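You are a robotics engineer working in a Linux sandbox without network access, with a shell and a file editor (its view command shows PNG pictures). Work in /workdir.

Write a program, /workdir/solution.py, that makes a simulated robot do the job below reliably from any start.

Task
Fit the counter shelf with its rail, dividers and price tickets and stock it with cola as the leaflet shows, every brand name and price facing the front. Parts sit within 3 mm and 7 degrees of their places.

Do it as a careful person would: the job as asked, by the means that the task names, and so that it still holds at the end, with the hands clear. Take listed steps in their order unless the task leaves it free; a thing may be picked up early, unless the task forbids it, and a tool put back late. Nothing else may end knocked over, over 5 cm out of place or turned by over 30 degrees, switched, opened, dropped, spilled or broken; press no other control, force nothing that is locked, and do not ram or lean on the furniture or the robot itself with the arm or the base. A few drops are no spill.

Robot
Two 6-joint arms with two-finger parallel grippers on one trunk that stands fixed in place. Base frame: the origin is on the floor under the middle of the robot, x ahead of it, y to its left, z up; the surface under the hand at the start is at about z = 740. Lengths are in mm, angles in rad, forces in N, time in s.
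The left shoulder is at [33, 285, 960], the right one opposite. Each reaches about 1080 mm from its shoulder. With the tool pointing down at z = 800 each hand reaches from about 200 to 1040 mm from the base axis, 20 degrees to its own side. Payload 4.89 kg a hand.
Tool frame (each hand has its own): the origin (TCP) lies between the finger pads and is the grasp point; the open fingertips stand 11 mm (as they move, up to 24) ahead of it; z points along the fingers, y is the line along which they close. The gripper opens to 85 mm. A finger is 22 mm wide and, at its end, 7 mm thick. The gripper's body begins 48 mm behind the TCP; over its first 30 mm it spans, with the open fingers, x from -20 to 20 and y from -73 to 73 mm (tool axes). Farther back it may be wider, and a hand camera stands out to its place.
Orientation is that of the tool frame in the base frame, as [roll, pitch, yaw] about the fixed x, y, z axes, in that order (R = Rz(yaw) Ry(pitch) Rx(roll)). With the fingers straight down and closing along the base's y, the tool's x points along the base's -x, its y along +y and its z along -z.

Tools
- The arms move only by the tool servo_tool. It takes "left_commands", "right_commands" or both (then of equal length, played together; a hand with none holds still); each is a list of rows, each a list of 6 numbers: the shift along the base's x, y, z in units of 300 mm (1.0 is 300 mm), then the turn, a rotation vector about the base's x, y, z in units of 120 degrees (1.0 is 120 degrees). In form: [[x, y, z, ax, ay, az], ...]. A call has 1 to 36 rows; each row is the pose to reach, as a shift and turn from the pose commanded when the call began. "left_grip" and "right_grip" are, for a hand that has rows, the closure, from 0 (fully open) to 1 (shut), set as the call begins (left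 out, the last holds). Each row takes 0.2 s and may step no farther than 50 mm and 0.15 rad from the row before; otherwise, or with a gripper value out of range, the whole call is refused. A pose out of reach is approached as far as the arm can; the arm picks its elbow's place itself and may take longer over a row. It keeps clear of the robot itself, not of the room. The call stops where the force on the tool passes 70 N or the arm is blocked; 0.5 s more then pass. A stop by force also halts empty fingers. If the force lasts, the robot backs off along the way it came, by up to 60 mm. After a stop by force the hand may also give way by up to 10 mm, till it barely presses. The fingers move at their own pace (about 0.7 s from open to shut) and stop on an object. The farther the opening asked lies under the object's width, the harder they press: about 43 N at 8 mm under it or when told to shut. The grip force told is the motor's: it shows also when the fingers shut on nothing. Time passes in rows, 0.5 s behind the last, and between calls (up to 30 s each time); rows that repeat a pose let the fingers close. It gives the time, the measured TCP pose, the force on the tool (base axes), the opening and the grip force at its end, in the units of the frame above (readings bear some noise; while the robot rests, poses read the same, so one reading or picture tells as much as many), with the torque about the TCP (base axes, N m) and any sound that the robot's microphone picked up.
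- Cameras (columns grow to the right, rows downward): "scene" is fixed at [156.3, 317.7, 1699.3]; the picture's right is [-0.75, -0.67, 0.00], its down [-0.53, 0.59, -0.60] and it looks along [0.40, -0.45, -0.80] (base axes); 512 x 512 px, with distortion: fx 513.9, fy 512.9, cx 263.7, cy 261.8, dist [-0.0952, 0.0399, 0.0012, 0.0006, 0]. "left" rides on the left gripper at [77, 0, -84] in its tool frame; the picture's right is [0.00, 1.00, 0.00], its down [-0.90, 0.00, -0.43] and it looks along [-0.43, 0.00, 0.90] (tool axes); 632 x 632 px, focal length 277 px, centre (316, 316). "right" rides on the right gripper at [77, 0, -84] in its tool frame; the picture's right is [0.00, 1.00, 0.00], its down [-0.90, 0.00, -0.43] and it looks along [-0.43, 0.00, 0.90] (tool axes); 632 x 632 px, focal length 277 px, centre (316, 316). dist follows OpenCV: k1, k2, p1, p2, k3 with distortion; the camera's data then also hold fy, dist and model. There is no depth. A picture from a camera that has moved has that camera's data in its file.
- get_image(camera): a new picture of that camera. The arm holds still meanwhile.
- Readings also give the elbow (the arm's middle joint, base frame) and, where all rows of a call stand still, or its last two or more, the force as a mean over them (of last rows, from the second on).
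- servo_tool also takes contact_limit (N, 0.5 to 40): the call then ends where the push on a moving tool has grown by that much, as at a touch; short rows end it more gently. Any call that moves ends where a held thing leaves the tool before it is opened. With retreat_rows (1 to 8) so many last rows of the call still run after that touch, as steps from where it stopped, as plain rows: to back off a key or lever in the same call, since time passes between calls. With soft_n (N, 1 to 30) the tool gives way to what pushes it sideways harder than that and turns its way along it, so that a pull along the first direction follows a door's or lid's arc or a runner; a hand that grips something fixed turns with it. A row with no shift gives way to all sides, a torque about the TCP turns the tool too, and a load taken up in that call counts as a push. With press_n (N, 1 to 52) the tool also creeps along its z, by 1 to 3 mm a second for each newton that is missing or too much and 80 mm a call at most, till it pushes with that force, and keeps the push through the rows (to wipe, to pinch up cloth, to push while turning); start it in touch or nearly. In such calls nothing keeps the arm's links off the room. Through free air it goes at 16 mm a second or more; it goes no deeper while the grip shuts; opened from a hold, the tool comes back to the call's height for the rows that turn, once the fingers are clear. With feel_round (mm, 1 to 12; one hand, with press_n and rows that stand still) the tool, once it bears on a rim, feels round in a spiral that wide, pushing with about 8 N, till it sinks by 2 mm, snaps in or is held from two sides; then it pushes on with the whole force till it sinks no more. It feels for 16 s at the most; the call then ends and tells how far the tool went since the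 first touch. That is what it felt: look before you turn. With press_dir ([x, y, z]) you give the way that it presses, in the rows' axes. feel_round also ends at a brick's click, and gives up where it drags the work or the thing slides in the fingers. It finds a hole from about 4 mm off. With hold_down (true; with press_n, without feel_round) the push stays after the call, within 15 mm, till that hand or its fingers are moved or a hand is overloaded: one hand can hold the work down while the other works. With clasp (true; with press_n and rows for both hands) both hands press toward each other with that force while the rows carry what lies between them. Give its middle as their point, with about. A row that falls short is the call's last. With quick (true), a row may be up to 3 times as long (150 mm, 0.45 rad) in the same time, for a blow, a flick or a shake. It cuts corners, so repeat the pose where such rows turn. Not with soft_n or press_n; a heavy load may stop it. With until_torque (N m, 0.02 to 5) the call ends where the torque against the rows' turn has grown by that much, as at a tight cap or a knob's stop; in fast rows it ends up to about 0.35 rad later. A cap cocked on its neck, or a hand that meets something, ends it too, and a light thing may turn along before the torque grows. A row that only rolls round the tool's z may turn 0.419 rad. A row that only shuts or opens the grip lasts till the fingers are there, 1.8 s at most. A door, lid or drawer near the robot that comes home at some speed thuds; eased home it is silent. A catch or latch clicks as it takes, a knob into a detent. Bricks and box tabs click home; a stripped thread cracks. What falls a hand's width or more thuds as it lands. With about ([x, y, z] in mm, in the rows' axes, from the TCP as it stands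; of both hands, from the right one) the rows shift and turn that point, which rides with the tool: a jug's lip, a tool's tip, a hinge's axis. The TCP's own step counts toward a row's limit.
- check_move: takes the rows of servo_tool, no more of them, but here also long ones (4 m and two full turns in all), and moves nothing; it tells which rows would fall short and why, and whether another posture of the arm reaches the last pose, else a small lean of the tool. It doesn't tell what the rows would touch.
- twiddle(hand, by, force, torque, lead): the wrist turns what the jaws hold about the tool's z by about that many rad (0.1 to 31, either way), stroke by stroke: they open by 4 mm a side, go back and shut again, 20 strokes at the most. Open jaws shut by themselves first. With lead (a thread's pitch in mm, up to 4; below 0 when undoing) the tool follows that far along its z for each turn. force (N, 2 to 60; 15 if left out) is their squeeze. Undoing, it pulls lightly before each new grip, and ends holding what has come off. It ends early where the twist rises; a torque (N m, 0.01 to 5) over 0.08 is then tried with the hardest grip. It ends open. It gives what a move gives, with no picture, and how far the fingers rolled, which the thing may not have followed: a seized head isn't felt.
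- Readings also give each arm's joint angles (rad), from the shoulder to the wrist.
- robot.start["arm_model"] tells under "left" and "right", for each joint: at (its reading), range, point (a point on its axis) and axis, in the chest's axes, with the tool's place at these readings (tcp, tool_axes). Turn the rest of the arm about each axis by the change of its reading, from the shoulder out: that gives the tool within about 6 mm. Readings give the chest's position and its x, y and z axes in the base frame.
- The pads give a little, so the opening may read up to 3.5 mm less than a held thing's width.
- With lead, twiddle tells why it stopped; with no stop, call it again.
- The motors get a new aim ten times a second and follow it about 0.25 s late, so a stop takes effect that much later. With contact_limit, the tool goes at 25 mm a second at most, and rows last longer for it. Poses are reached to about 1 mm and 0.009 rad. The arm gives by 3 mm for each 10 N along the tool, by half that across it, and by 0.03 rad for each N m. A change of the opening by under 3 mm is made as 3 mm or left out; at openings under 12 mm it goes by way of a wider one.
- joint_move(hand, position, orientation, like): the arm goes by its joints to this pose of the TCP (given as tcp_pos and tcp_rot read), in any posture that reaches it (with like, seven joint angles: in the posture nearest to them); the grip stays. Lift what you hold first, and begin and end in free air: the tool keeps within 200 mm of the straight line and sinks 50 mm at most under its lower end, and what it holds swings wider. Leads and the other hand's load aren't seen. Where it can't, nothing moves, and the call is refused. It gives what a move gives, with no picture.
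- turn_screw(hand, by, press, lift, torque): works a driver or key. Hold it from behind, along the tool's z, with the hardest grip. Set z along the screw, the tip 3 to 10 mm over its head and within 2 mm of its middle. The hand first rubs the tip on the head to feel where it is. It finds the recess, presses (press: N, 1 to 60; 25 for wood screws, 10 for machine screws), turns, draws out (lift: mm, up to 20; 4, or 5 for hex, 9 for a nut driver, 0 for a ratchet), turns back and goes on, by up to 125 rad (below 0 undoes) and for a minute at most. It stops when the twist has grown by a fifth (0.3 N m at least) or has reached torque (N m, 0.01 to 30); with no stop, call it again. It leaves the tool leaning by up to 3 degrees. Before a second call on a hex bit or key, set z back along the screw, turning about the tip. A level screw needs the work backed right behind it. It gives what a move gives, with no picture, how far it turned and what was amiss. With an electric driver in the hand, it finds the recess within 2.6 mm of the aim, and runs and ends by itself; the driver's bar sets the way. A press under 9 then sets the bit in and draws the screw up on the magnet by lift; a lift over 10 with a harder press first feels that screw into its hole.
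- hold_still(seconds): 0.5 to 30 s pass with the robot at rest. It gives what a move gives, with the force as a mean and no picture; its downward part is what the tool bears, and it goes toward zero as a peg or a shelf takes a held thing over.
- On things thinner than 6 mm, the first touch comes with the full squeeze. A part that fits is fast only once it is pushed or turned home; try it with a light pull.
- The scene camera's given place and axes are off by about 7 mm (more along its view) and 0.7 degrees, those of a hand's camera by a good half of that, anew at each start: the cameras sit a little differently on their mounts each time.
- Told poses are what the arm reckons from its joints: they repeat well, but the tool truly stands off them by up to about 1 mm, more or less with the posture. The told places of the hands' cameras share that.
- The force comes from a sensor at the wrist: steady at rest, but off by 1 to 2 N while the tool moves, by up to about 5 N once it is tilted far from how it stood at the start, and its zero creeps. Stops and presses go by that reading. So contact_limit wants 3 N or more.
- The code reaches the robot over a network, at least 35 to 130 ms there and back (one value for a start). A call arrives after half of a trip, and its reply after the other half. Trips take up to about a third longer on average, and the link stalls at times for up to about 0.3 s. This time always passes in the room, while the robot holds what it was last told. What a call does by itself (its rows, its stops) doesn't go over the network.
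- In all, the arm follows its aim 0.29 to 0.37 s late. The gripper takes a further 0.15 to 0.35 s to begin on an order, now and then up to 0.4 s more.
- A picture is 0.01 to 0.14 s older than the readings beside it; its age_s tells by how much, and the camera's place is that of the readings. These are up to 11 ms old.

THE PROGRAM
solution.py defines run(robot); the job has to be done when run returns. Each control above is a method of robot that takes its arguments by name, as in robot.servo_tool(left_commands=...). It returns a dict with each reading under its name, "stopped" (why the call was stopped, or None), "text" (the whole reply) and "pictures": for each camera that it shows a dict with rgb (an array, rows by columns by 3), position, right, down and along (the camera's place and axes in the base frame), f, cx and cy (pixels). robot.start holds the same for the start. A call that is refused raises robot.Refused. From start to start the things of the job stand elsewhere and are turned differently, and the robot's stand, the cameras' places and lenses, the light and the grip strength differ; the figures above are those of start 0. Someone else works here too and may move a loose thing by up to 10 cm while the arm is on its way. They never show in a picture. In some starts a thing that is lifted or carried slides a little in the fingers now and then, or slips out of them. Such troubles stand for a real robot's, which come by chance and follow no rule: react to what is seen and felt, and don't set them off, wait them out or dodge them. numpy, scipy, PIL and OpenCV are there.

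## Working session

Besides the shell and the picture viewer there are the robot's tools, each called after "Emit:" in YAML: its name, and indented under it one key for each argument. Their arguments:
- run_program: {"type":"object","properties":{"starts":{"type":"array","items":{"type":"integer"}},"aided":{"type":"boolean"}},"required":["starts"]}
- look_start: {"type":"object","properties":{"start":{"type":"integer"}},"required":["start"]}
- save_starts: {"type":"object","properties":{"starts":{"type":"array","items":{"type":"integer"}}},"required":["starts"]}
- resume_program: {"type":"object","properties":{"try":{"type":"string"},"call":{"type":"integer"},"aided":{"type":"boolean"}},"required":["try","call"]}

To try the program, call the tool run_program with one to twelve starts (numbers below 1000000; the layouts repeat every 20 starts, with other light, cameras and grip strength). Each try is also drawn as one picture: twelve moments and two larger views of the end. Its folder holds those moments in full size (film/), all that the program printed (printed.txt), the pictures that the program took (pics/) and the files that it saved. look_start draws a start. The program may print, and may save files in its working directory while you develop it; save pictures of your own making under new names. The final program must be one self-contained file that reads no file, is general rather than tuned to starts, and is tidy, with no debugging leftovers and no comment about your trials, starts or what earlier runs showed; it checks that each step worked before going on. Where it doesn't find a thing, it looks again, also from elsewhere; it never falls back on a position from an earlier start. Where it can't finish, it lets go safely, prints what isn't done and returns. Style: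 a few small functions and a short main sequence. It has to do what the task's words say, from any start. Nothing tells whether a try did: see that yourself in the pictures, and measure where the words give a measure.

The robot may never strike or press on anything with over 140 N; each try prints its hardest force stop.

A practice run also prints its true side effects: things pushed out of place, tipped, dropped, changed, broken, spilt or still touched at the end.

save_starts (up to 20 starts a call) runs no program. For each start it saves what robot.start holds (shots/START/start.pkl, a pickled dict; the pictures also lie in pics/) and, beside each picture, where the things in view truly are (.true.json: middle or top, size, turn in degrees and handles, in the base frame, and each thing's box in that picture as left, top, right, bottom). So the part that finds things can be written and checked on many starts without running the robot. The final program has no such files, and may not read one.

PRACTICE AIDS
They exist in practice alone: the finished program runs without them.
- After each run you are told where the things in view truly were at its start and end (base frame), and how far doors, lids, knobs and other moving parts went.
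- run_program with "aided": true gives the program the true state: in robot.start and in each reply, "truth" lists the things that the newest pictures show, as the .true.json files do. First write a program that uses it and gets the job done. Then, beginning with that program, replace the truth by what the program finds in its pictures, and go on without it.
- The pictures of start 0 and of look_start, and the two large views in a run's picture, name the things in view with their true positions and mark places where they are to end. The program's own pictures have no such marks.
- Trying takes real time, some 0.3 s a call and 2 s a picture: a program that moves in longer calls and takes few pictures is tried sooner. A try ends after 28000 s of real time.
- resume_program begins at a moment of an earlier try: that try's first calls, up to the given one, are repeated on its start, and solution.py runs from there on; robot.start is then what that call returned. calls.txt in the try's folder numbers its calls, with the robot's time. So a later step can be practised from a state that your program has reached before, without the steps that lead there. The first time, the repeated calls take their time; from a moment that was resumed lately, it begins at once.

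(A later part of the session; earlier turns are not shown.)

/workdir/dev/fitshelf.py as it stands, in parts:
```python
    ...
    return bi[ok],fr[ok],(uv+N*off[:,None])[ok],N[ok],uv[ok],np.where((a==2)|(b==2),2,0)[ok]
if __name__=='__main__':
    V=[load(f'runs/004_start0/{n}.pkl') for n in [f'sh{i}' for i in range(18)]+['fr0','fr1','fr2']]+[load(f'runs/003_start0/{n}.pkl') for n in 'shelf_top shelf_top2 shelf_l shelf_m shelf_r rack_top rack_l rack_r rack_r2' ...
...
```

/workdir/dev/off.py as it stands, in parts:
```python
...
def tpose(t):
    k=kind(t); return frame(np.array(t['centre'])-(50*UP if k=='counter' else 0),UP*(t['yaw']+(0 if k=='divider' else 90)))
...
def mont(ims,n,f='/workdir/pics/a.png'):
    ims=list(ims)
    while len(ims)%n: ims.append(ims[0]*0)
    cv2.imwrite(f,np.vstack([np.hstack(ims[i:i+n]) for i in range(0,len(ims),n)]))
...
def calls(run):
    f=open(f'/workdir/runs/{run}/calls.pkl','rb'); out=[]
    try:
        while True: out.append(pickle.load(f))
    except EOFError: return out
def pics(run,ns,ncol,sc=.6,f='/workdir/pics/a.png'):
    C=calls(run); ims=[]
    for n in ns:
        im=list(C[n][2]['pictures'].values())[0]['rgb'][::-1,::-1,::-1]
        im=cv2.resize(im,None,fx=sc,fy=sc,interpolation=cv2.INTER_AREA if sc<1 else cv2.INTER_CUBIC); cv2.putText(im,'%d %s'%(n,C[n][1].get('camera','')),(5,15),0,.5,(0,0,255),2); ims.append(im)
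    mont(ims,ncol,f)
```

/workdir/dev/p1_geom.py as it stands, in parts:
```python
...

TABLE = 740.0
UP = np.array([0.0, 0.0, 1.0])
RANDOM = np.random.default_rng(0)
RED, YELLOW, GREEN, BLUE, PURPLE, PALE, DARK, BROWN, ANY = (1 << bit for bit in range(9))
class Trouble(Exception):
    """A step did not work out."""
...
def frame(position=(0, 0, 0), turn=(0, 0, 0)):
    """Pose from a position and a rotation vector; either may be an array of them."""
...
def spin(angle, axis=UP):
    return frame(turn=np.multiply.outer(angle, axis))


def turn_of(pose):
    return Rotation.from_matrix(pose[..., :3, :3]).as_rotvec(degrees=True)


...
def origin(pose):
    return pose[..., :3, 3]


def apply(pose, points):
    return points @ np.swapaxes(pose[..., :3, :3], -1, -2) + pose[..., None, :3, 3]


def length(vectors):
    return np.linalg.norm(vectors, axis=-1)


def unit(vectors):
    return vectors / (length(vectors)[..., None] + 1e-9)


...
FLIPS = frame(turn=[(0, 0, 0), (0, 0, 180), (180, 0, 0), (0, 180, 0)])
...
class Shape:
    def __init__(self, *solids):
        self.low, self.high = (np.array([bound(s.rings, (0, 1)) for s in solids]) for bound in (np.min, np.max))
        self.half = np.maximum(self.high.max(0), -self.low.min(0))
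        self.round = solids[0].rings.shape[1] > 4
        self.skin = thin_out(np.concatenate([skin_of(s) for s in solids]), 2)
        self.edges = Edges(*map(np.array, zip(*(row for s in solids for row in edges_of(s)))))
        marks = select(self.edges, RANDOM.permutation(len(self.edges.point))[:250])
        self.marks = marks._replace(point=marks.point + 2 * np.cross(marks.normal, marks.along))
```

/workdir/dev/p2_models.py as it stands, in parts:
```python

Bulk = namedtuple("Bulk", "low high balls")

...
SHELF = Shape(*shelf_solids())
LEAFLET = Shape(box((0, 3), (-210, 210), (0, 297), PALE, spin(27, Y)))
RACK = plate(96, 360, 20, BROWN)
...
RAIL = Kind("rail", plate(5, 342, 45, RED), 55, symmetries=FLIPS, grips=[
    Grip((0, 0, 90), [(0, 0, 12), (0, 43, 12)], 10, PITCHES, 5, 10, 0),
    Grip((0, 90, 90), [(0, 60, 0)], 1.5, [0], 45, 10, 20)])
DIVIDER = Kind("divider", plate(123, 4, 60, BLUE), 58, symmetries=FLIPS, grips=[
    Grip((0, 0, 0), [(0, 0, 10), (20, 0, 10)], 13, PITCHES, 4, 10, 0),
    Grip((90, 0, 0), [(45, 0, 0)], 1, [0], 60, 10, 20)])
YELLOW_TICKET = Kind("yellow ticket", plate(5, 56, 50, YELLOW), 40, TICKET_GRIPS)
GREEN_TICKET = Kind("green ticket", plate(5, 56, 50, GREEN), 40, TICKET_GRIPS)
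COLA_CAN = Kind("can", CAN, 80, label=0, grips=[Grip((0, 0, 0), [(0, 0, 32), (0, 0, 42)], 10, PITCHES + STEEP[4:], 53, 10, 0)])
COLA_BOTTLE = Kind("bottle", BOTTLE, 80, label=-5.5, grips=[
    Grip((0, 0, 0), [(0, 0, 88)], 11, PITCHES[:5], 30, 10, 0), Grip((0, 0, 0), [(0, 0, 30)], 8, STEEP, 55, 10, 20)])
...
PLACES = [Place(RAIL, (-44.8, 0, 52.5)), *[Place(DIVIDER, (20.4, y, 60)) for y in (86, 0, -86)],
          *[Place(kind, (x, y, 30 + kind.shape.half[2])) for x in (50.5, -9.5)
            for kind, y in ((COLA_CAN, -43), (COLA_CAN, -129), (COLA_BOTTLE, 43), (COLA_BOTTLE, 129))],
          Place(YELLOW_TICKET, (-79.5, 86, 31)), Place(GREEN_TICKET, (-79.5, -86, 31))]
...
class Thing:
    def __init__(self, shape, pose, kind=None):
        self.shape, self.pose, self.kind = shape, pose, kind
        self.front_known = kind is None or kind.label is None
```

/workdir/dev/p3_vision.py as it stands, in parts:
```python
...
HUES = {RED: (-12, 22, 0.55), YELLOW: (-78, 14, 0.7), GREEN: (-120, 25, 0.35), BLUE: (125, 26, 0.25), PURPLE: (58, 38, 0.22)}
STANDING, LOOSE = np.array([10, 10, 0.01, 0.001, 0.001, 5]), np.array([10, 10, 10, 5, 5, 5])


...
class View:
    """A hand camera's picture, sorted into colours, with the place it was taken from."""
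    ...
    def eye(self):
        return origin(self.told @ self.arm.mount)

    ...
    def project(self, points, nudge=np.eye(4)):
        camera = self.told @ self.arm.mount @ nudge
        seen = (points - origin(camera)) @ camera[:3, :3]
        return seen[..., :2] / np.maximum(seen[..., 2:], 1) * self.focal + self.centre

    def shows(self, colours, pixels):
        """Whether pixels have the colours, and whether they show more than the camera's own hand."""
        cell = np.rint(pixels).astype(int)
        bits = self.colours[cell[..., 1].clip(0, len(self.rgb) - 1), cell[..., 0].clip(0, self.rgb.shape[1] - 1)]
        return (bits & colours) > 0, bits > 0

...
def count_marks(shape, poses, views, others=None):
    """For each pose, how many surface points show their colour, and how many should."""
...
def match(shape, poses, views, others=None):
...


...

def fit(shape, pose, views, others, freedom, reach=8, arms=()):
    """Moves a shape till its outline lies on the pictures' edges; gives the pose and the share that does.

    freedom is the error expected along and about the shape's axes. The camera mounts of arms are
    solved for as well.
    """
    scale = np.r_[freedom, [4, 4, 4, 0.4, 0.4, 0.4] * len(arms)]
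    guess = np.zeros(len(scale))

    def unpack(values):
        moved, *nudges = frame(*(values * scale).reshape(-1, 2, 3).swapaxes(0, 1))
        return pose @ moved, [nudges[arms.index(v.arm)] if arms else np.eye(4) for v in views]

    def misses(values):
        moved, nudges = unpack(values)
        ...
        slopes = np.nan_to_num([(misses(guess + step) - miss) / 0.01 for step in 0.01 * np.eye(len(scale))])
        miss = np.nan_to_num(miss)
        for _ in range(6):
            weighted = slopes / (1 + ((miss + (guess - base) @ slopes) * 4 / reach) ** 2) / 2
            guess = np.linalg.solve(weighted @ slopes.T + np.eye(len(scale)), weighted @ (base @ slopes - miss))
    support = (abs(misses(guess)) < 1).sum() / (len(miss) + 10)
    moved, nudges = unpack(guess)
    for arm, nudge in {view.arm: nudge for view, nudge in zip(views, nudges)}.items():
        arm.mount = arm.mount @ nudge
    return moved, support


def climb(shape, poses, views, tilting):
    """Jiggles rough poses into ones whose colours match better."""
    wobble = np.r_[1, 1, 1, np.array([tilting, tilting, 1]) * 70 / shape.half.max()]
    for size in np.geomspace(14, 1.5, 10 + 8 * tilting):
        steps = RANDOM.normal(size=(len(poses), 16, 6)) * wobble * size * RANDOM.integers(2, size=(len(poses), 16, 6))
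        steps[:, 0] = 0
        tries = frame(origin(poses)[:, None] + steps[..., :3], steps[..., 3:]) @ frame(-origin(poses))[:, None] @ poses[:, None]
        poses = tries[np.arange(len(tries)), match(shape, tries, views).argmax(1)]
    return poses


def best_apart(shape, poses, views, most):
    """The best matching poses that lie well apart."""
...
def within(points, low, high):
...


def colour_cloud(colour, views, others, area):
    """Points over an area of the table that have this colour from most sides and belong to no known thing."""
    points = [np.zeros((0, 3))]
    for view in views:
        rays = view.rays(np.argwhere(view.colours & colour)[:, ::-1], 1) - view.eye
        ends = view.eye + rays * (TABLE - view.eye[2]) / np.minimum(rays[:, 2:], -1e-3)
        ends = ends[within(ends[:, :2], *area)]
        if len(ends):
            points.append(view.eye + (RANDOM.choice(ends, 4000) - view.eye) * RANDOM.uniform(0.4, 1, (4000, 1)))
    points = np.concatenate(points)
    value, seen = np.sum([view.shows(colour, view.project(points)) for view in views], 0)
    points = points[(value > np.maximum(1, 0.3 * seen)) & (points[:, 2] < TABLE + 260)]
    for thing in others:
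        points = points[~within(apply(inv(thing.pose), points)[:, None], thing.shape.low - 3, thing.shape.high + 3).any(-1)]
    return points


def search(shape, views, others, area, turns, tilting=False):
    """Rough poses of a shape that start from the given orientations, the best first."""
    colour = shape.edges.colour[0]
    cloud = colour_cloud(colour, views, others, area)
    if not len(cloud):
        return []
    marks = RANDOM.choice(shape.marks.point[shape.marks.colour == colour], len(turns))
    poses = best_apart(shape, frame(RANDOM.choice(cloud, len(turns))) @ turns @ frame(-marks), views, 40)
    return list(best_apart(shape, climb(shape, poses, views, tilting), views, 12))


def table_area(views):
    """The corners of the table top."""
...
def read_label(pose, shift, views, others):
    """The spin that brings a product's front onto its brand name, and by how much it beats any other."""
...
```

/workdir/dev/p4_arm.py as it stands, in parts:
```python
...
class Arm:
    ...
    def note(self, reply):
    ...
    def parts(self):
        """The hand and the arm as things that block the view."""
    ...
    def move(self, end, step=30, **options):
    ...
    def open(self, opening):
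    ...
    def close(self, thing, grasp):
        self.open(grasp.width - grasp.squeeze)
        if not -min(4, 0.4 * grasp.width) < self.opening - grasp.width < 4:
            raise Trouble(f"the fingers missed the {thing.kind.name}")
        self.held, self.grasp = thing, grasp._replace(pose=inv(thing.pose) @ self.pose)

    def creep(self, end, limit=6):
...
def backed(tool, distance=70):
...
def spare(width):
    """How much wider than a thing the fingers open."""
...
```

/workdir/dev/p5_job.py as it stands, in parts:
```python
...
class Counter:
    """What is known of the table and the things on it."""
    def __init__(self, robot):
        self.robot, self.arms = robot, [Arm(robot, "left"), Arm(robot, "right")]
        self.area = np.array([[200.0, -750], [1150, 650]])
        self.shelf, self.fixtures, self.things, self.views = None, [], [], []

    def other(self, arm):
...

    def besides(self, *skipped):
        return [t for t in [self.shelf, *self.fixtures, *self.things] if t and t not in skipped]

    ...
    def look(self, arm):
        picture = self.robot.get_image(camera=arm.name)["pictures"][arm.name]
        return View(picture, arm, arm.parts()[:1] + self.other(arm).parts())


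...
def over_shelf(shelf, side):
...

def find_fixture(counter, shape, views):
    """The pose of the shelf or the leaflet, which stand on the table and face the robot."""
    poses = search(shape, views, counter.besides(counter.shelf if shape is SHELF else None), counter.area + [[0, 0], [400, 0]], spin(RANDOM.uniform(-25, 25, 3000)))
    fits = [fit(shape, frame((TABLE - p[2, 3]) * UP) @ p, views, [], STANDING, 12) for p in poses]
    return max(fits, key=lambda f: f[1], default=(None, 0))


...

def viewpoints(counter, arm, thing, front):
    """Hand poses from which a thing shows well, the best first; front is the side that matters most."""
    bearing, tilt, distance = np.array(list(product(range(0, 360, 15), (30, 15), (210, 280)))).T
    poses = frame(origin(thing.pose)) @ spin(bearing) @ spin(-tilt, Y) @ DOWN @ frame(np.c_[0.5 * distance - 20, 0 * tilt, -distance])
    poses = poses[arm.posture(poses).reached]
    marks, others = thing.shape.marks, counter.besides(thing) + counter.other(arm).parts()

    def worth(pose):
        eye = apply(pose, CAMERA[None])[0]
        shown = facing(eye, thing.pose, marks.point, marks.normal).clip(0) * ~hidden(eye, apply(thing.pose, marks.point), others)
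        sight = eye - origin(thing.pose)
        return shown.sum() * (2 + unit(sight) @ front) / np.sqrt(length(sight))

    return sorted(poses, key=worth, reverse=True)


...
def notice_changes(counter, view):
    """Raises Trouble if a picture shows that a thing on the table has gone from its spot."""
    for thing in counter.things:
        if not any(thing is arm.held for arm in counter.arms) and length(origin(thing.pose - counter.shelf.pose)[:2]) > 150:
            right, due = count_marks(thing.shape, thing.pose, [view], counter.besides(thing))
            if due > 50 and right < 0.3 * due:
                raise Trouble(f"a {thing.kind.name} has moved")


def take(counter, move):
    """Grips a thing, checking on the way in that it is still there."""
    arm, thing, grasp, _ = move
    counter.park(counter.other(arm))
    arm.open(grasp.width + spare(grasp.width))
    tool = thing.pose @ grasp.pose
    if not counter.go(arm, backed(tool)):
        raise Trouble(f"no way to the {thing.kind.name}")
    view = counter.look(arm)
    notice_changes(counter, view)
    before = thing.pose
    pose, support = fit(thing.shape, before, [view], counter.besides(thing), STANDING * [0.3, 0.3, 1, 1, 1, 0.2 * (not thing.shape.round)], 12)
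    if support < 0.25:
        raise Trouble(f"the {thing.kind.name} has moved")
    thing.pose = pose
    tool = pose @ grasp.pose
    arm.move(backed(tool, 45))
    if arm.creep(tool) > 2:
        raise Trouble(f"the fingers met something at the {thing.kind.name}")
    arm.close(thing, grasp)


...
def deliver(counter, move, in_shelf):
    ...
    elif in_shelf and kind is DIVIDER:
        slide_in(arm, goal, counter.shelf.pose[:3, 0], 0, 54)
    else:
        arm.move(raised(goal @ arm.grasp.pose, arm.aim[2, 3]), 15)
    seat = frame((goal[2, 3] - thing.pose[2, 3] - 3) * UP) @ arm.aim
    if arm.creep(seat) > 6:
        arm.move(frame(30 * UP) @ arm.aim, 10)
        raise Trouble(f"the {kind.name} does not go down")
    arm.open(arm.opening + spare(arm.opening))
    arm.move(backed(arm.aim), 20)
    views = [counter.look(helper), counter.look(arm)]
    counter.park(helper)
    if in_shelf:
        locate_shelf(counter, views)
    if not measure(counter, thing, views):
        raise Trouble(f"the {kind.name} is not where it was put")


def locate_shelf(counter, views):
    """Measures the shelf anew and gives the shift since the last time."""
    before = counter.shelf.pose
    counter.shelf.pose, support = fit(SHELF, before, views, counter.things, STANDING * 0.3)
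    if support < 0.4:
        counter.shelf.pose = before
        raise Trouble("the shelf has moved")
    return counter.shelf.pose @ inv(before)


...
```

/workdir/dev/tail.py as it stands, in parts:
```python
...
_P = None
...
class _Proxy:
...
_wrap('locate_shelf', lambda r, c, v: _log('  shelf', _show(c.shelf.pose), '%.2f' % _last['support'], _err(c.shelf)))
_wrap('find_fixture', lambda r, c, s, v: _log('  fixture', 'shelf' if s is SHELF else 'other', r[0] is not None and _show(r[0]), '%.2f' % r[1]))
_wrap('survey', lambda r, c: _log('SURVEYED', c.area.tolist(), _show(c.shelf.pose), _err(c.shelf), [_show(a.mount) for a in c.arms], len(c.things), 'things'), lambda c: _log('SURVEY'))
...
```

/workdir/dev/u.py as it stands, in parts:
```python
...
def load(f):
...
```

View /workdir/pics/a.png

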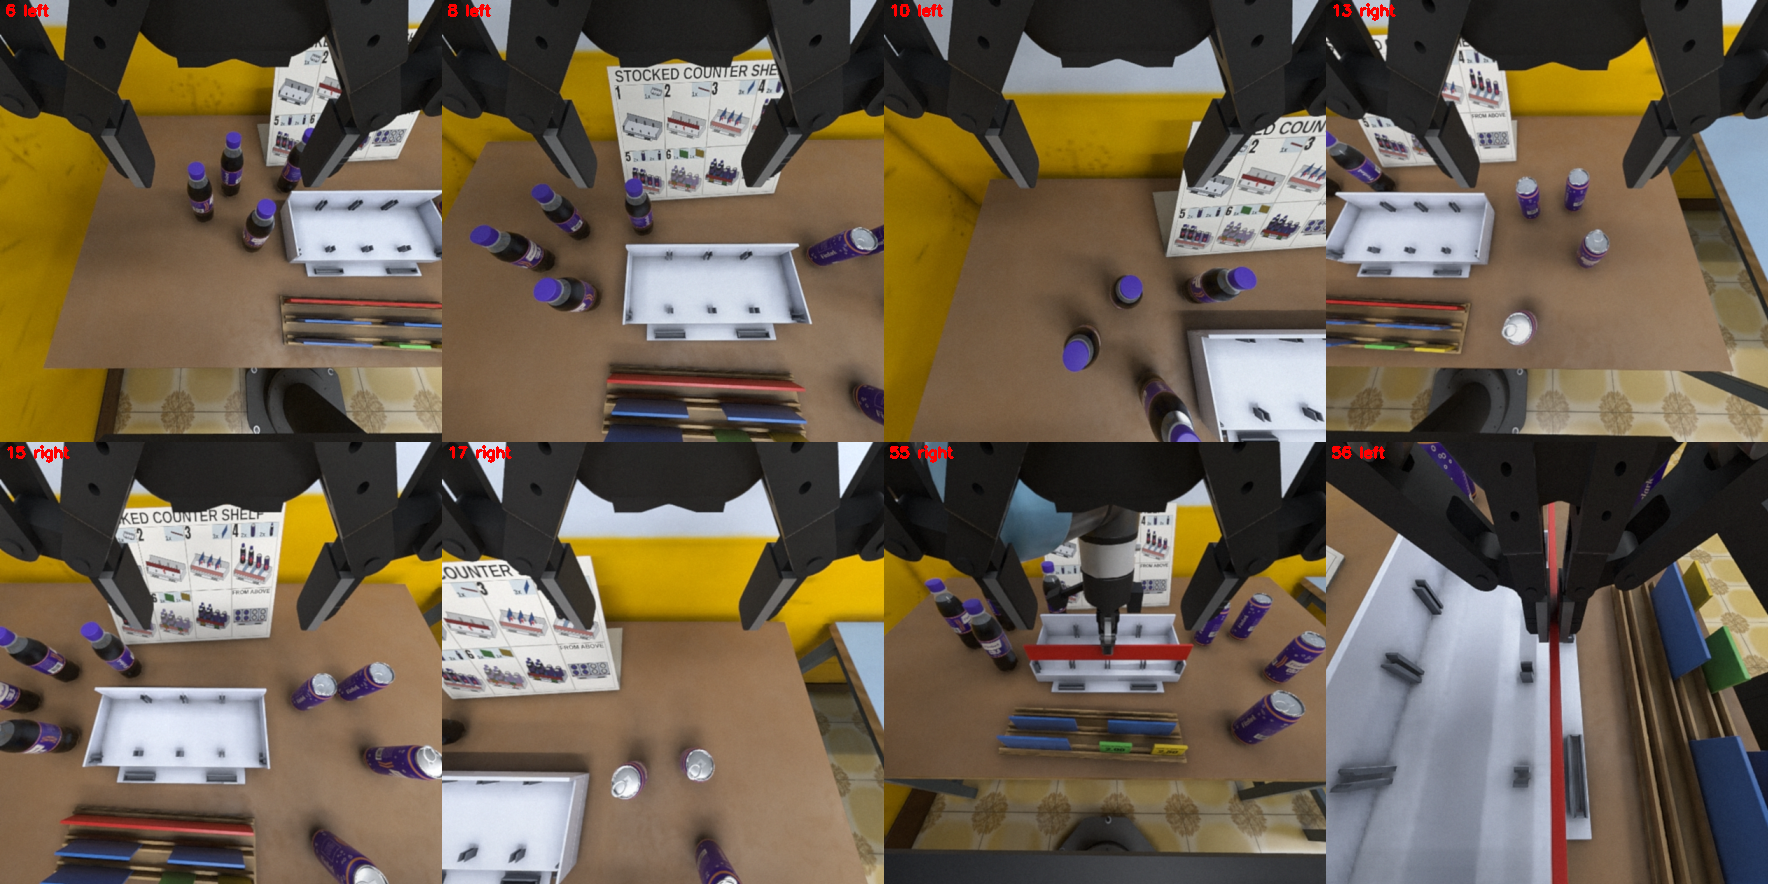

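```bash
cd /workdir && python - <<'EOF'
def sub(p,a,b):
    s=open(p).read(); assert s.count(a)==1,(p,a,s.count(a)); open(p,'w').write(s.replace(a,b))
P1,P2,P3,P4,P5=['dev/'+f for f in('p1_geom.py','p2_models.py','p3_vision.py','p4_arm.py','p5_job.py')]
sub(P1,"""        self.round = solids[0].rings.shape[1] > 4
""","""        self.round = solids[0].rings.shape[1] > 4
        self.corners = np.concatenate([s.rings.reshape(-1, 3) for s in solids])
""")
sub(P1,"""Bulk = namedtuple""" if False else """        self.marks = marks._replace(point=marks.point + 2 * np.cross(marks.normal, marks.along))
""","""        self.marks = marks._replace(point=marks.point + 2 * np.cross(marks.normal, marks.along))

    def height(self, poses):
        \"\"\"How high over the table its lowest point is.\"\"\"
        return apply(poses, self.corners)[..., 2].min(-1) - TABLE

    def grounded(self, poses, levels):
        return frame(np.multiply.outer(levels - self.height(poses), UP)) @ poses

    def settled(self, pose):
        \"\"\"The nearest pose in which it stands or lies flat on the table, the rack or the shelf.\"\"\"
        up = pose[2, :3]
        sides = [UP, -UP, unit(up * [1, 1, 0])] if self.round else [*np.eye(3), *-np.eye(3)]
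        pose = pose @ frame(turn=Rotation.align_vectors(up, max(sides, key=up.dot))[0].as_rotvec(degrees=True))
        return self.grounded(pose, LEVELS[abs(LEVELS - self.height(pose)).argmin()])
""")
sub(P1,"""TABLE = 740.0
""","""TABLE = 740.0
LEVELS = np.array([0, 8, 20, 30])  # the table, the rack's slots, the rack's top, the shelf's floor
""")
sub(P3,"""STANDING, LOOSE = np.array([10, 10, 0.01, 0.001, 0.001, 5]), np.array([10, 10, 10, 5, 5, 5])
""","""
# The ways in which a fit may move a thing: the error expected along and about three axes.
RESTING, SHIFTED, PINCHED, LOOSE = np.array([(10, 10, 0, 0, 0, 5), (10, 10, 10, 0, 0, 0), (10, 10, 10, 0, 5, 0), (10, 10, 10, 5, 5, 5)])
""")
sub(P3,'''def fit(shape, pose, views, others, freedom, reach=8, arms=()):
    """Moves a shape till its outline lies on the pictures' edges; gives the pose and the share that does.

    freedom is the error expected along and about the shape's axes. The camera mounts of arms are
    solved for as well.
    """
''','''def fit(shape, pose, views, others, freedom, axes=np.eye(4), reach=8, arms=()):
    """Moves a shape till its outline lies on the pictures' edges; gives the pose and the share that does.

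    freedom is given in the axes of the pose axes. The camera mounts of arms are solved for as well.
    """
    pivot = frame(origin(pose - axes)) @ axes
''')
sub(P3,"""        return pose @ moved, [nudges""","""        return pivot @ moved @ inv(pivot) @ pose, [nudges""")
sub(P3,"""        arm.mount = arm.mount @ nudge
    return moved, support
""","""        arm.mount = arm.mount @ nudge
    return moved @ spin(-turn_of(inv(pose) @ moved)[2] * shape.round), support
""")
sub(P3,"""    wobble = np.r_[1, 1, 1, np.array""","""    wobble = np.r_[1, 1, tilting, np.array""")
sub(P3,'''def colour_cloud(colour, views, others, area):
    """Points over an area of the table that have this colour from most sides and belong to no known thing."""
    points = [np.zeros((0, 3))]
    for view in views:
        rays = view.rays(np.argwhere(view.colours & colour)[:, ::-1], 1) - view.eye
        ends = view.eye + rays * (TABLE - view.eye[2]) / np.minimum(rays[:, 2:], -1e-3)
        ends = ends[within(ends[:, :2], *area)]
        if len(ends):
            points.append(view.eye + (RANDOM.choice(ends, 4000) - view.eye) * RANDOM.uniform(0.4, 1, (4000, 1)))
    points = np.concatenate(points)
    value, seen = np.sum([view.shows(colour, view.project(points)) for view in views], 0)
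    points = points[(value > np.maximum(1, 0.3 * seen)) & (points[:, 2] < TABLE + 260)]
    for thing in others:
        points = points[~within(apply(inv(thing.pose), points)[:, None], thing.shape.low - 3, thing.shape.high + 3).any(-1)]
    return points


def search(shape, views, others, area, turns, tilting=False):
    """Rough poses of a shape that start from the given orientations, the best first."""
    colour = shape.edges.colour[0]
    cloud = colour_cloud(colour, views, others, area)
    if not len(cloud):
        return []
    marks = RANDOM.choice(shape.marks.point[shape.marks.colour == colour], len(turns))
    poses = best_apart(shape, frame(RANDOM.choice(cloud, len(turns))) @ turns @ frame(-marks), views, 40)
    return list(best_apart(shape, climb(shape, poses, views, tilting), views, 12))
''','''def inside(points, things, margin):
    """Which points lie in one of the things."""
    return np.any([within(apply(inv(t.pose), points)[:, None], t.shape.low - margin, t.shape.high + margin).any(-1) for t in things]
                  + [np.zeros(len(points))], 0)


def colour_spots(colour, heights, views, others, area):
    """For each height, a point over the area that has the colour from most sides and is in no known thing; or NaN."""
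    spots = np.full((len(heights), 3), np.nan)
    for view in RANDOM.choice(views, 3 * len(views)):
        rays = view.rays(np.argwhere(view.colours & colour)[:, ::-1], 1) - view.eye
        rays = rays[rays[:, 2] < -0.1] / rays[rays[:, 2] < -0.1, 2:]
        rays = rays[within((view.eye + rays * (heights.min() - view.eye[2]))[:, :2], *area)]
        rows = np.flatnonzero(np.isnan(spots[:, 0]) & (RANDOM.random(len(spots)) < 0.3))
        if len(rays):
            points = view.eye + RANDOM.choice(rays, len(rows)) * (heights[rows, None] - view.eye[2])
            value, seen = np.sum([other.shows(colour, other.project(points)) for other in views], 0)
            good = (value > np.maximum(1, 0.3 * seen)) & ~inside(points, others, 3)
            spots[rows[good]] = points[good]
    return spots


def search(shape, poses, views, others, area, tilting=False):
    """Shifts poses sideways onto the shape's colour; gives those that match best."""
    colour = shape.edges.colour[0]
    marks = apply(poses, RANDOM.choice(shape.marks.point[shape.marks.colour == colour], (len(poses), 1)))[:, 0]
    shifts = colour_spots(colour, marks[:, 2], views, others, area) - marks
    found = ~np.isnan(shifts[:, 0])
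    if not found.any():
        return []
    poses = best_apart(shape, frame(shifts[found]) @ poses[found], views, 40)
    return list(best_apart(shape, climb(shape, poses, views, tilting), views, 12))
''')
sub(P4,"""        self.held, self.grasp = thing, grasp._replace(pose=inv(thing.pose) @ self.pose)
""","""        self.held, self.grasp = thing, grasp
""")
s=open(P5).read()
a=s.index('def find_fixture'); b=s.index('def viewpoints')
s=s[:a]+'''def find_fixture(counter, shape, views, others, area):
    """The pose of the shelf or the leaflet, which stand on the table and face the robot; and its support."""
    poses = search(shape, frame(TABLE * UP) @ spin(RANDOM.uniform(-20, 20, 3000)), views, others, area)
    return max((fit(shape, pose, views, others, RESTING, reach=12) for pose in poses), key=lambda f: f[1], default=(None, 0))


def find_shelf(counter, views):
    """Finds the shelf and looks at it from close by. The first time, this sets the cameras right."""
    if not counter.shelf:
        counter.area = table_area(views)
    if not (counter.shelf and fit(SHELF, counter.shelf.pose, views, counter.things, RESTING)[1] > 0.5):
        pose, support = find_fixture(counter, SHELF, views, [], counter.area)
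        if support < 0.3:
            raise Trouble("the shelf is not in view")
        counter.move_shelf(pose)
    views += tour(counter, lambda side: over_shelf(counter.shelf, side))
    for reach in (12, 4):
        pose, support = fit(SHELF, counter.shelf.pose, views, counter.things, RESTING, reach=reach, arms=[] if counter.things else counter.arms)
        counter.move_shelf(pose)
    if support < 0.5:
        raise Trouble("the shelf is not where it seemed")


def survey(counter):
    """Looks the table over and finds every thing on it."""
    views = tour(counter, over_table)
    find_shelf(counter, views)
    for thing in list(counter.things):
        in_view = count_marks(thing.shape, thing.pose, views, counter.besides(thing))[1] > 60
        if not counter.holder(thing) and not (thing.sure and not in_view) and not measure(counter, thing, views):
            counter.things.remove(thing)
    for kind in (COLA_BOTTLE, COLA_CAN, RAIL, DIVIDER, YELLOW_TICKET, GREEN_TICKET):
        find_missing(counter, kind, views)
        if kind is RAIL and not counter.rack:
            find_rack(counter)
    behind = origin(counter.shelf.pose)[:2] + [(100, -500), (700, 500)]
    pose, support = find_fixture(counter, LEAFLET, views, counter.things, behind)
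    if support > 0.3:
        counter.leaflet = Thing(LEAFLET, pose)


def find_rack(counter):
    """The rail stands in the rack's hindmost slot."""
    for rail in counter.things:
        if rail.kind is RAIL:
            counter.rack = Thing(RACK, max(rail.pose @ FLIPS[:2], key=lambda p: p[0, 0]) @ frame((-36, 0, -20)))


def judge(counter, thing, pose, views, freedom, axes=np.eye(4)):
    """Fits a thing from a rough pose; gives the pose and how well it agrees with the pictures."""
    others = counter.besides(thing)
    pose, support = fit(thing.shape, pose, views, others, freedom, axes)
    return pose, support * match(thing.shape, pose, views, others)


def measure(counter, thing, views):
    """Measures a thing near its last pose, by the plainest fit that explains the pictures; tells whether it is there."""
    arm = counter.holder(thing)
    if arm:
        fits = [judge(counter, thing, thing.pose, views, freedom, arm.pose) for freedom in (SHIFTED, PINCHED)]
    else:
        loose = max((judge(counter, thing, pose, views, LOOSE) for pose in (thing.pose, *climb(thing.shape, thing.pose[None], views, True))),
                    key=lambda f: f[1])
        fits = [judge(counter, thing, pose, views, RESTING) for pose in (thing.pose, thing.shape.settled(loose[0]))] + [loose]
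    pose, score = next(f for f in fits if f[1] >= 0.85 * max(score for _, score in fits))
    thing.sure = score > 0.15
    if thing.sure:
        thing.pose = pose
        read_front(counter, thing, views)
    return thing.sure


def read_front(counter, thing, views):
    if thing.kind.label is not None:
        turn, lead = read_label(thing.pose, thing.kind.label, views, counter.besides(thing))
        if lead > 5:
            thing.pose, thing.front_known = thing.pose @ spin(turn), True


def overlaps(thing, others):
    core = apply(thing.pose, thing.kind.load * (1 - np.minimum(1, 8 / thing.shape.half)))
    return inside(core, others, 1).mean() > 0.15


def find_missing(counter, kind, views):
    """Searches for the things of a kind that are not known: standing ones first, then fallen ones."""
    wanted = sum(place.kind is kind for place in PLACES)
    in_rack = counter.rack and not kind.shape.round
    first_area = origin(counter.rack.pose)[:2] + [(-120, -230), (120, 230)] if in_rack else counter.area
    for tilts, levels, area in (([0], [0 if kind.shape.round else 8], first_area), ([0, 90, 90], LEVELS, counter.area),
                                (range(0, 180), LEVELS, counter.area)):
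        missing = wanted - sum(t.kind is kind for t in counter.things)
        if not missing:
            return
        poses = spin(RANDOM.uniform(0, 360, 4000)) @ spin(RANDOM.choice(tilts, 4000), X if kind is DIVIDER else Y)
        tilting = len(tilts) > 3
        poses = search(kind.shape, kind.shape.grounded(poses, RANDOM.choice(levels, 4000)), views, counter.besides(), area, tilting)
        fits = [judge(counter, Thing(kind.shape, pose), pose, views, LOOSE if tilting else RESTING) for pose in poses]
        for pose, score in sorted(fits, key=lambda f: -f[1]):
            thing = Thing(kind.shape, pose, kind)
            if missing and score > 0.15 and not overlaps(thing, counter.things) and measure(counter, thing, views):
                if not overlaps(thing, counter.things) and -4 < kind.shape.height(thing.pose) < 105:
                    counter.things.append(thing)
                    missing -= 1


'''+s[b:]
open(P5,'w').write(s)
sub(P5,"""        self.shelf, self.fixtures, self.things, self.views = None, [], [], []
""","""        self.shelf, self.rack, self.leaflet, self.things = None, None, None, []
""")
sub(P5,"""[self.shelf, *self.fixtures, *self.things]""","""[self.shelf, self.rack, self.leaflet, *self.things]""")
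sub(P5,"""    def besides(self""","""    def holder(self, thing):
        return next((arm for arm in self.arms if arm.held is thing), None)

    def move_shelf(self, pose):
        \"\"\"Takes note of the shelf's pose; what is in it goes along.\"\"\"
        self.shelf = self.shelf or Thing(SHELF, pose)
        for thing in self.things:
            if self.on_shelf(thing) and not self.holder(thing):
                thing.pose = pose @ inv(self.shelf.pose) @ thing.pose
        self.shelf.pose = pose

    def on_shelf(self, thing):
        return (abs(origin(inv(self.shelf.pose) @ thing.pose)) < SHELF.half)[:2].all()

    def besides(self""")
sub(P5,"""        if not any(thing is arm.held for arm in counter.arms) and length(origin(thing.pose - counter.shelf.pose)[:2]) > 150:""",
"""        if not counter.holder(thing) and not counter.on_shelf(thing):""")
sub(P5,"""    before = thing.pose
    pose, support = fit(thing.shape, before, [view], counter.besides(thing), STANDING * [0.3, 0.3, 1, 1, 1, 0.2 * (not thing.shape.round)], 12)
""","""    pose, support = fit(thing.shape, thing.pose, [view], counter.besides(thing), 0.3 * RESTING, reach=12)
""")
sub(P5,"""    before = counter.shelf.pose
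    counter.shelf.pose, support = fit(SHELF, before, views, counter.things, STANDING * 0.3)
    if support < 0.4:
        counter.shelf.pose = before
        raise Trouble("the shelf has moved")
    return counter.shelf.pose @ inv(before)
""","""    before = counter.shelf.pose
    pose, support = fit(SHELF, before, views, counter.things, 0.3 * RESTING)
    if support < 0.4:
        raise Trouble("the shelf has moved")
    counter.move_shelf(pose)
    return pose @ inv(before)
""")
sub(P5,"""    arm.open(arm.opening + spare(arm.opening))
    arm.move(backed(arm.aim), 20)
""","""    arm.open(arm.opening + spare(arm.opening))
    thing.pose = goal
    arm.move(backed(arm.aim), 20)
""")
sub(P2,"""        self.front_known = kind""","""        self.sure = True
        self.front_known = kind""")
EOF
cat > dev/replay.py <<'EOF'
from off import *
exec(open('/workdir/dev/tail.py').read()); _LOGFILE='/dev/stdout'
def _log(*a): print('[%d %.0fs]'%(_P.n if _P else 0,time.time()-_T0),*a,flush=True)
class Refused(Exception): pass
def state(run,ns):
    """A counter with the views of the given calls."""
    global _P
    C=calls(run); r=type('R',(),dict(start=C[0][2],Refused=Refused))(); _P=_Proxy(r,False); c=Counter(_P); return C,c
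def views_of(C,c,ns):
    out=[]
    for i,(name,kw,rep) in enumerate(C[:max(ns)+1]):
        if name=='get_image':
            if i in ns:
                a=c.arms[kw['camera']=='right']; _P.n=i; out.append(View(rep['pictures'][a.name],a,a.parts()[:1]+c.other(a).parts()))
                for t in rep.get('truth',[]):
                    _P.truth=[u for u in _P.truth if not(u['name']==t['name'] and length(np.subtract(u['centre'],t['centre']))<10)]+[t]
        else:
            for a in c.arms: a.note(rep); a.aim=a.pose
    return out
def offline_survey(run,n=None):
    global tour
    C,c=state(run,None); ns=[i for i,x in enumerate(C) if x[0]=='get_image']
    if n is None:
        hs=[C[i][1]['camera'] for i in ns]; ch=[k for k in range(1,len(hs)) if hs[k]!=hs[k-1]]+[len(hs)]*4; n=(ch[1],min(ch[3],ch[2]+4))
    V=views_of(C,c,ns[:n[1]]); parts=[V[:n[0]],V[n[0]:]]
    tour=lambda *a: parts.pop(0)
    survey(c); return C,c,V
if __name__=='__main__':
    for r in sys.argv[1:]: offline_survey(r)
EOF
python dev/replay.py 012_start1
```

```text
[41 1s] SURVEYTraceback (most recent call last):
  File "/workdir/dev/replay.py", line 29, in <module>
    for r in sys.argv[1:]: offline_survey(r)
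                           ~~~~~~~~~~~~~~^^^
  File "/workdir/dev/replay.py", line 27, in offline_survey
    survey(c); return C,c,V
    ~~~~~~^^^
  File "<string>", line 37, in g
  File "/workdir/dev/p5_job.py", line 113, in survey
    views = tour(counter, over_table)
  File "/workdir/dev/p5_job.py", line 74, in tour
    views += [counter.look(arm) for pose in poses_for(arm.side) if counter.go(arm, pose)]
                                                                   ~~~~~~~~~~^^^^^^^^^^^
  File "/workdir/dev/p5_job.py", line 57, in go
    arm.follow(way or [])
    ~~~~~~~~~~^^^^^^^^^^^
  File "/workdir/dev/p4_arm.py", line 87, in follow
    self.move(pose, 30 if self.held else 32)
    ~~~~~~~~~^^^^^^^^^^^^^^^^^^^^^^^^^^^^^^^
  File "/workdir/dev/p4_arm.py", line 82, in move
    return any(self.servo(poses[k:k + 20], **options) for k in range(0, len(poses), 20))
  File "/workdir/dev/p4_arm.py", line 82, in <genexpr>
    return any(self.servo(poses[k:k + 20], **options) for k in range(0, len(poses), 20))
               ~~~~~~~~~~^^^^^^^^^^^^^^^^^^^^^^^^^^^^
  File "/workdir/dev/p4_arm.py", line 65, in servo
    reply = self.robot.servo_tool(**{f"{self.name}_commands": rows.tolist()}, **options)
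  File "<string>", line 18, in call
AttributeError: 'R' object has no attribute 'servo_tool'
```

```bash
cd /workdir && sed -i '1s/.*/exec(open("\/workdir\/dev\/off.py").read())/' dev/replay.py && python dev/replay.py 012_start1 | cut -c1-220
```

```text
[41 1s] SURVEYTraceback (most recent call last):
  File "/workdir/dev/replay.py", line 29, in <module>
    for r in sys.argv[1:]: offline_survey(r)
                           ~~~~~~~~~~~~~~^^^
  File "/workdir/dev/replay.py", line 27, in offline_survey
    survey(c); return C,c,V
    ~~~~~~^^^
  File "<string>", line 37, in g
  File "/workdir/dev/p5_job.py", line 114, in survey
    find_shelf(counter, views)
    ~~~~~~~~~~^^^^^^^^^^^^^^^^
  File "/workdir/dev/p5_job.py", line 99, in find_shelf
    pose, support = find_fixture(counter, SHELF, views, [], counter.area)
                    ~~~~~~~~~~~~^^^^^^^^^^^^^^^^^^^^^^^^^^^^^^^^^^^^^^^^^
  File "<string>", line 38, in g
TypeError: <lambda>() takes 4 positional arguments but 6 were given
```

```bash
cd /workdir && sed -i "s/_wrap('find_fixture', lambda r, c, s, v:/_wrap('find_fixture', lambda r, c, s, *v:/" dev/tail.py && python dev/replay.py 012_start1 | cut -c1-220
```

```text
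[41 1s] SURVEY
[41 3s]   fixture shelf [525.7  -2.8 740. ] r[ 0.   0.  -0.4] 0.45
[41 11s]   measure bottle True [682.4 313.6 838. ] r[  0.    0.  164.3] [(0.54, 0.49), (0.54, 0.49), (0.52, 0.47), (0.52, 0.47)] (292, 25.4) 14 ERR [0.4 0.6 0. ] yaw -1.7 tilt 0.0/0
[41 12s]   measure bottle True [693.6 151.6 838. ] r[  -0.    -0.  -127.8] [(0.55, 0.48), (0.54, 0.47), (0.53, 0.47), (0.53, 0.47)] (353, 49.3) 14 ERR [-0.4  0.6  0. ] yaw 0.2 tilt 0.0/0
[41 13s]   measure bottle True [519.3 263.1 838. ] r[ 0.   0.  13.7] [(0.55, 0.47), (0.56, 0.48), (0.52, 0.45), (0.52, 0.45)] (210, 113.3) 14 ERR [0.3 0.1 0. ] yaw -1.3 tilt 0.0/0
[41 14s]   measure bottle True [602.2 386.2 838. ] r[ 0.   0.  93.1] [(0.58, 0.51), (0.58, 0.51), (0.54, 0.48), (0.54, 0.48)] (252, 23.9) 14 ERR [0.2 0.2 0. ] yaw -0.9 tilt 0.0/0
[41 20s]   measure can True [ 614.2 -278.5  807. ] r[  0.    0.  130.7] [(0.74, 0.7), (0.74, 0.7), (0.74, 0.69), (0.74, 0.69)] (201, 64.0) 14 ERR [0.2 0.5 0. ] yaw -0.3 tilt 0.0/0
[41 21s]   measure can True [ 340.4 -279.1  807. ] r[  0.    0.  107.6] [(0.61, 0.56), (0.61, 0.55), (0.61, 0.55), (0.61, 0.56)] (136, 34.0) 14 ERR [0.4 0.9 0. ] yaw 0.6 tilt 0.0/0
[41 22s]   measure can True [ 638.6 -393.9  807. ] r[  0.    0.  133.9] [(0.67, 0.62), (0.66, 0.61), (0.66, 0.61), (0.66, 0.61)] (241, 34.3) 14 ERR [-0.4  0.1  0. ] yaw -0.1 tilt 0.0/0
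[41 23s]   measure can True [ 484.8 -419.1  807. ] r[  0.    0.  -13.2] [(0.66, 0.52), (0.65, 0.52), (0.64, 0.51), (0.66, 0.52)] (253, 25.3) 14 ERR [-0.2 -0.1  0. ] yaw -1.2 tilt 0.0/0
[41 28s]   measure rail True [376.1  28.8 770.5] r[  0.    0.  177.8] [(0.74, 0.67), (0.74, 0.68), (0.72, 0.64), (0.72, 0.64)]  14 ERR [0.1 0.8 0.5] yaw -0.2 tilt 0.0/0
[41 33s]   measure divider True [343.6 121.8 778. ] r[ 0.   0.  87.8] [(0.7, 0.56), (0.69, 0.55), (0.7, 0.56), (0.69, 0.55)]  14 ERR [-0.4 -0.2  0. ] yaw -0.2 tilt 0.0/0
[41 33s]   measure divider True [308.1 131.4 778. ] r[ 0.   0.  87.9] [(0.54, 0.37), (0.54, 0.37), (0.54, 0.36), (0.54, 0.36)]  14 ERR [0.1 0.4 0. ] yaw -0.1 tilt 0.0/0
[41 34s]   measure divider True [336.6 -61.7 778. ] r[ 0.   0.  87.8] [(0.54, 0.36), (0.55, 0.37), (0.54, 0.35), (0.54, 0.35)]  14 ERR [-0.4  0.3  0. ] yaw -0.2 tilt 0.0/0
[41 39s]   measure yellow ticket True [ 298.8 -108.   773. ] r[  0.    0.  177.3] [(0.73, 0.55), (0.73, 0.55), (0.72, 0.54), (0.73, 0.54)]  14 ERR [-0.2  1.   0. ] yaw 179.3 tilt 0.0/0
[41 43s]   measure green ticket True [302.5 -13.6 773. ] r[ 0.  0. -2.] [(0.78, 0.67), (0.78, 0.68), (0.8, 0.67), (0.8, 0.68)]  14 ERR [0.5 0.4 0. ] yaw -0.0 tilt 0.0/0
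[41 47s]   fixture other [825.2 -14.8 740. ] r[ 0.   0.  15.3] 0.32
[41 47s] SURVEYED [[260.0, -720.0], [910.0, 690.0]] [527.1   0.2 740. ] r[ 0.  0. -0.] ERR [0.1 0.2 0. ] yaw -0.0 tilt 0.0/0 ['[3.5 3.3 7.5] r[-0.  -0.1  0.3]', '[0.  2.5 6. ] r[ 0.2  0.6 -0.2]'] 14 things
```

```bash
cd /workdir && cat > dev/t10.py <<'EOF'
exec(open('/workdir/dev/replay.py').read())
import json
ims=[]
for run in ['010_start3']+[f'011_start{i}' for i in range(4,12)]:
    for f in sorted(glob.glob(f'runs/{run}/*_pre_yellow.pkl')+glob.glob(f'runs/{run}/*_pre_green.pkl')+glob.glob(f'runs/{run}/*_end.pkl')):
        d=pickle.load(open(f,'rb')); p=d['pic']; R=np.array([p['right'],p['down'],p['along']]).T
        for t in d['truth']:
            k=kind(t)
            if k in('yellow','green') and (k in f or 'end' in f):
                u,v=np.meshgrid(np.arange(34,-34,-.3),np.arange(31,-31,-.3))
                P=apply(tpose(t),np.c_[0*u.ravel()-2.5,u.ravel(),v.ravel()]); q=(P-p['position'])@R
                px=(q[:,:2]/q[:,2:]*p['f']+[p['cx'],p['cy']]).reshape(*u.shape,2).astype(np.float32)
                ims.append(cv2.remap(p['rgb'],px,None,cv2.INTER_CUBIC)[...,::-1])
mont(ims,8)
EOF
python dev/t10.py
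```

```text
(no output)
```

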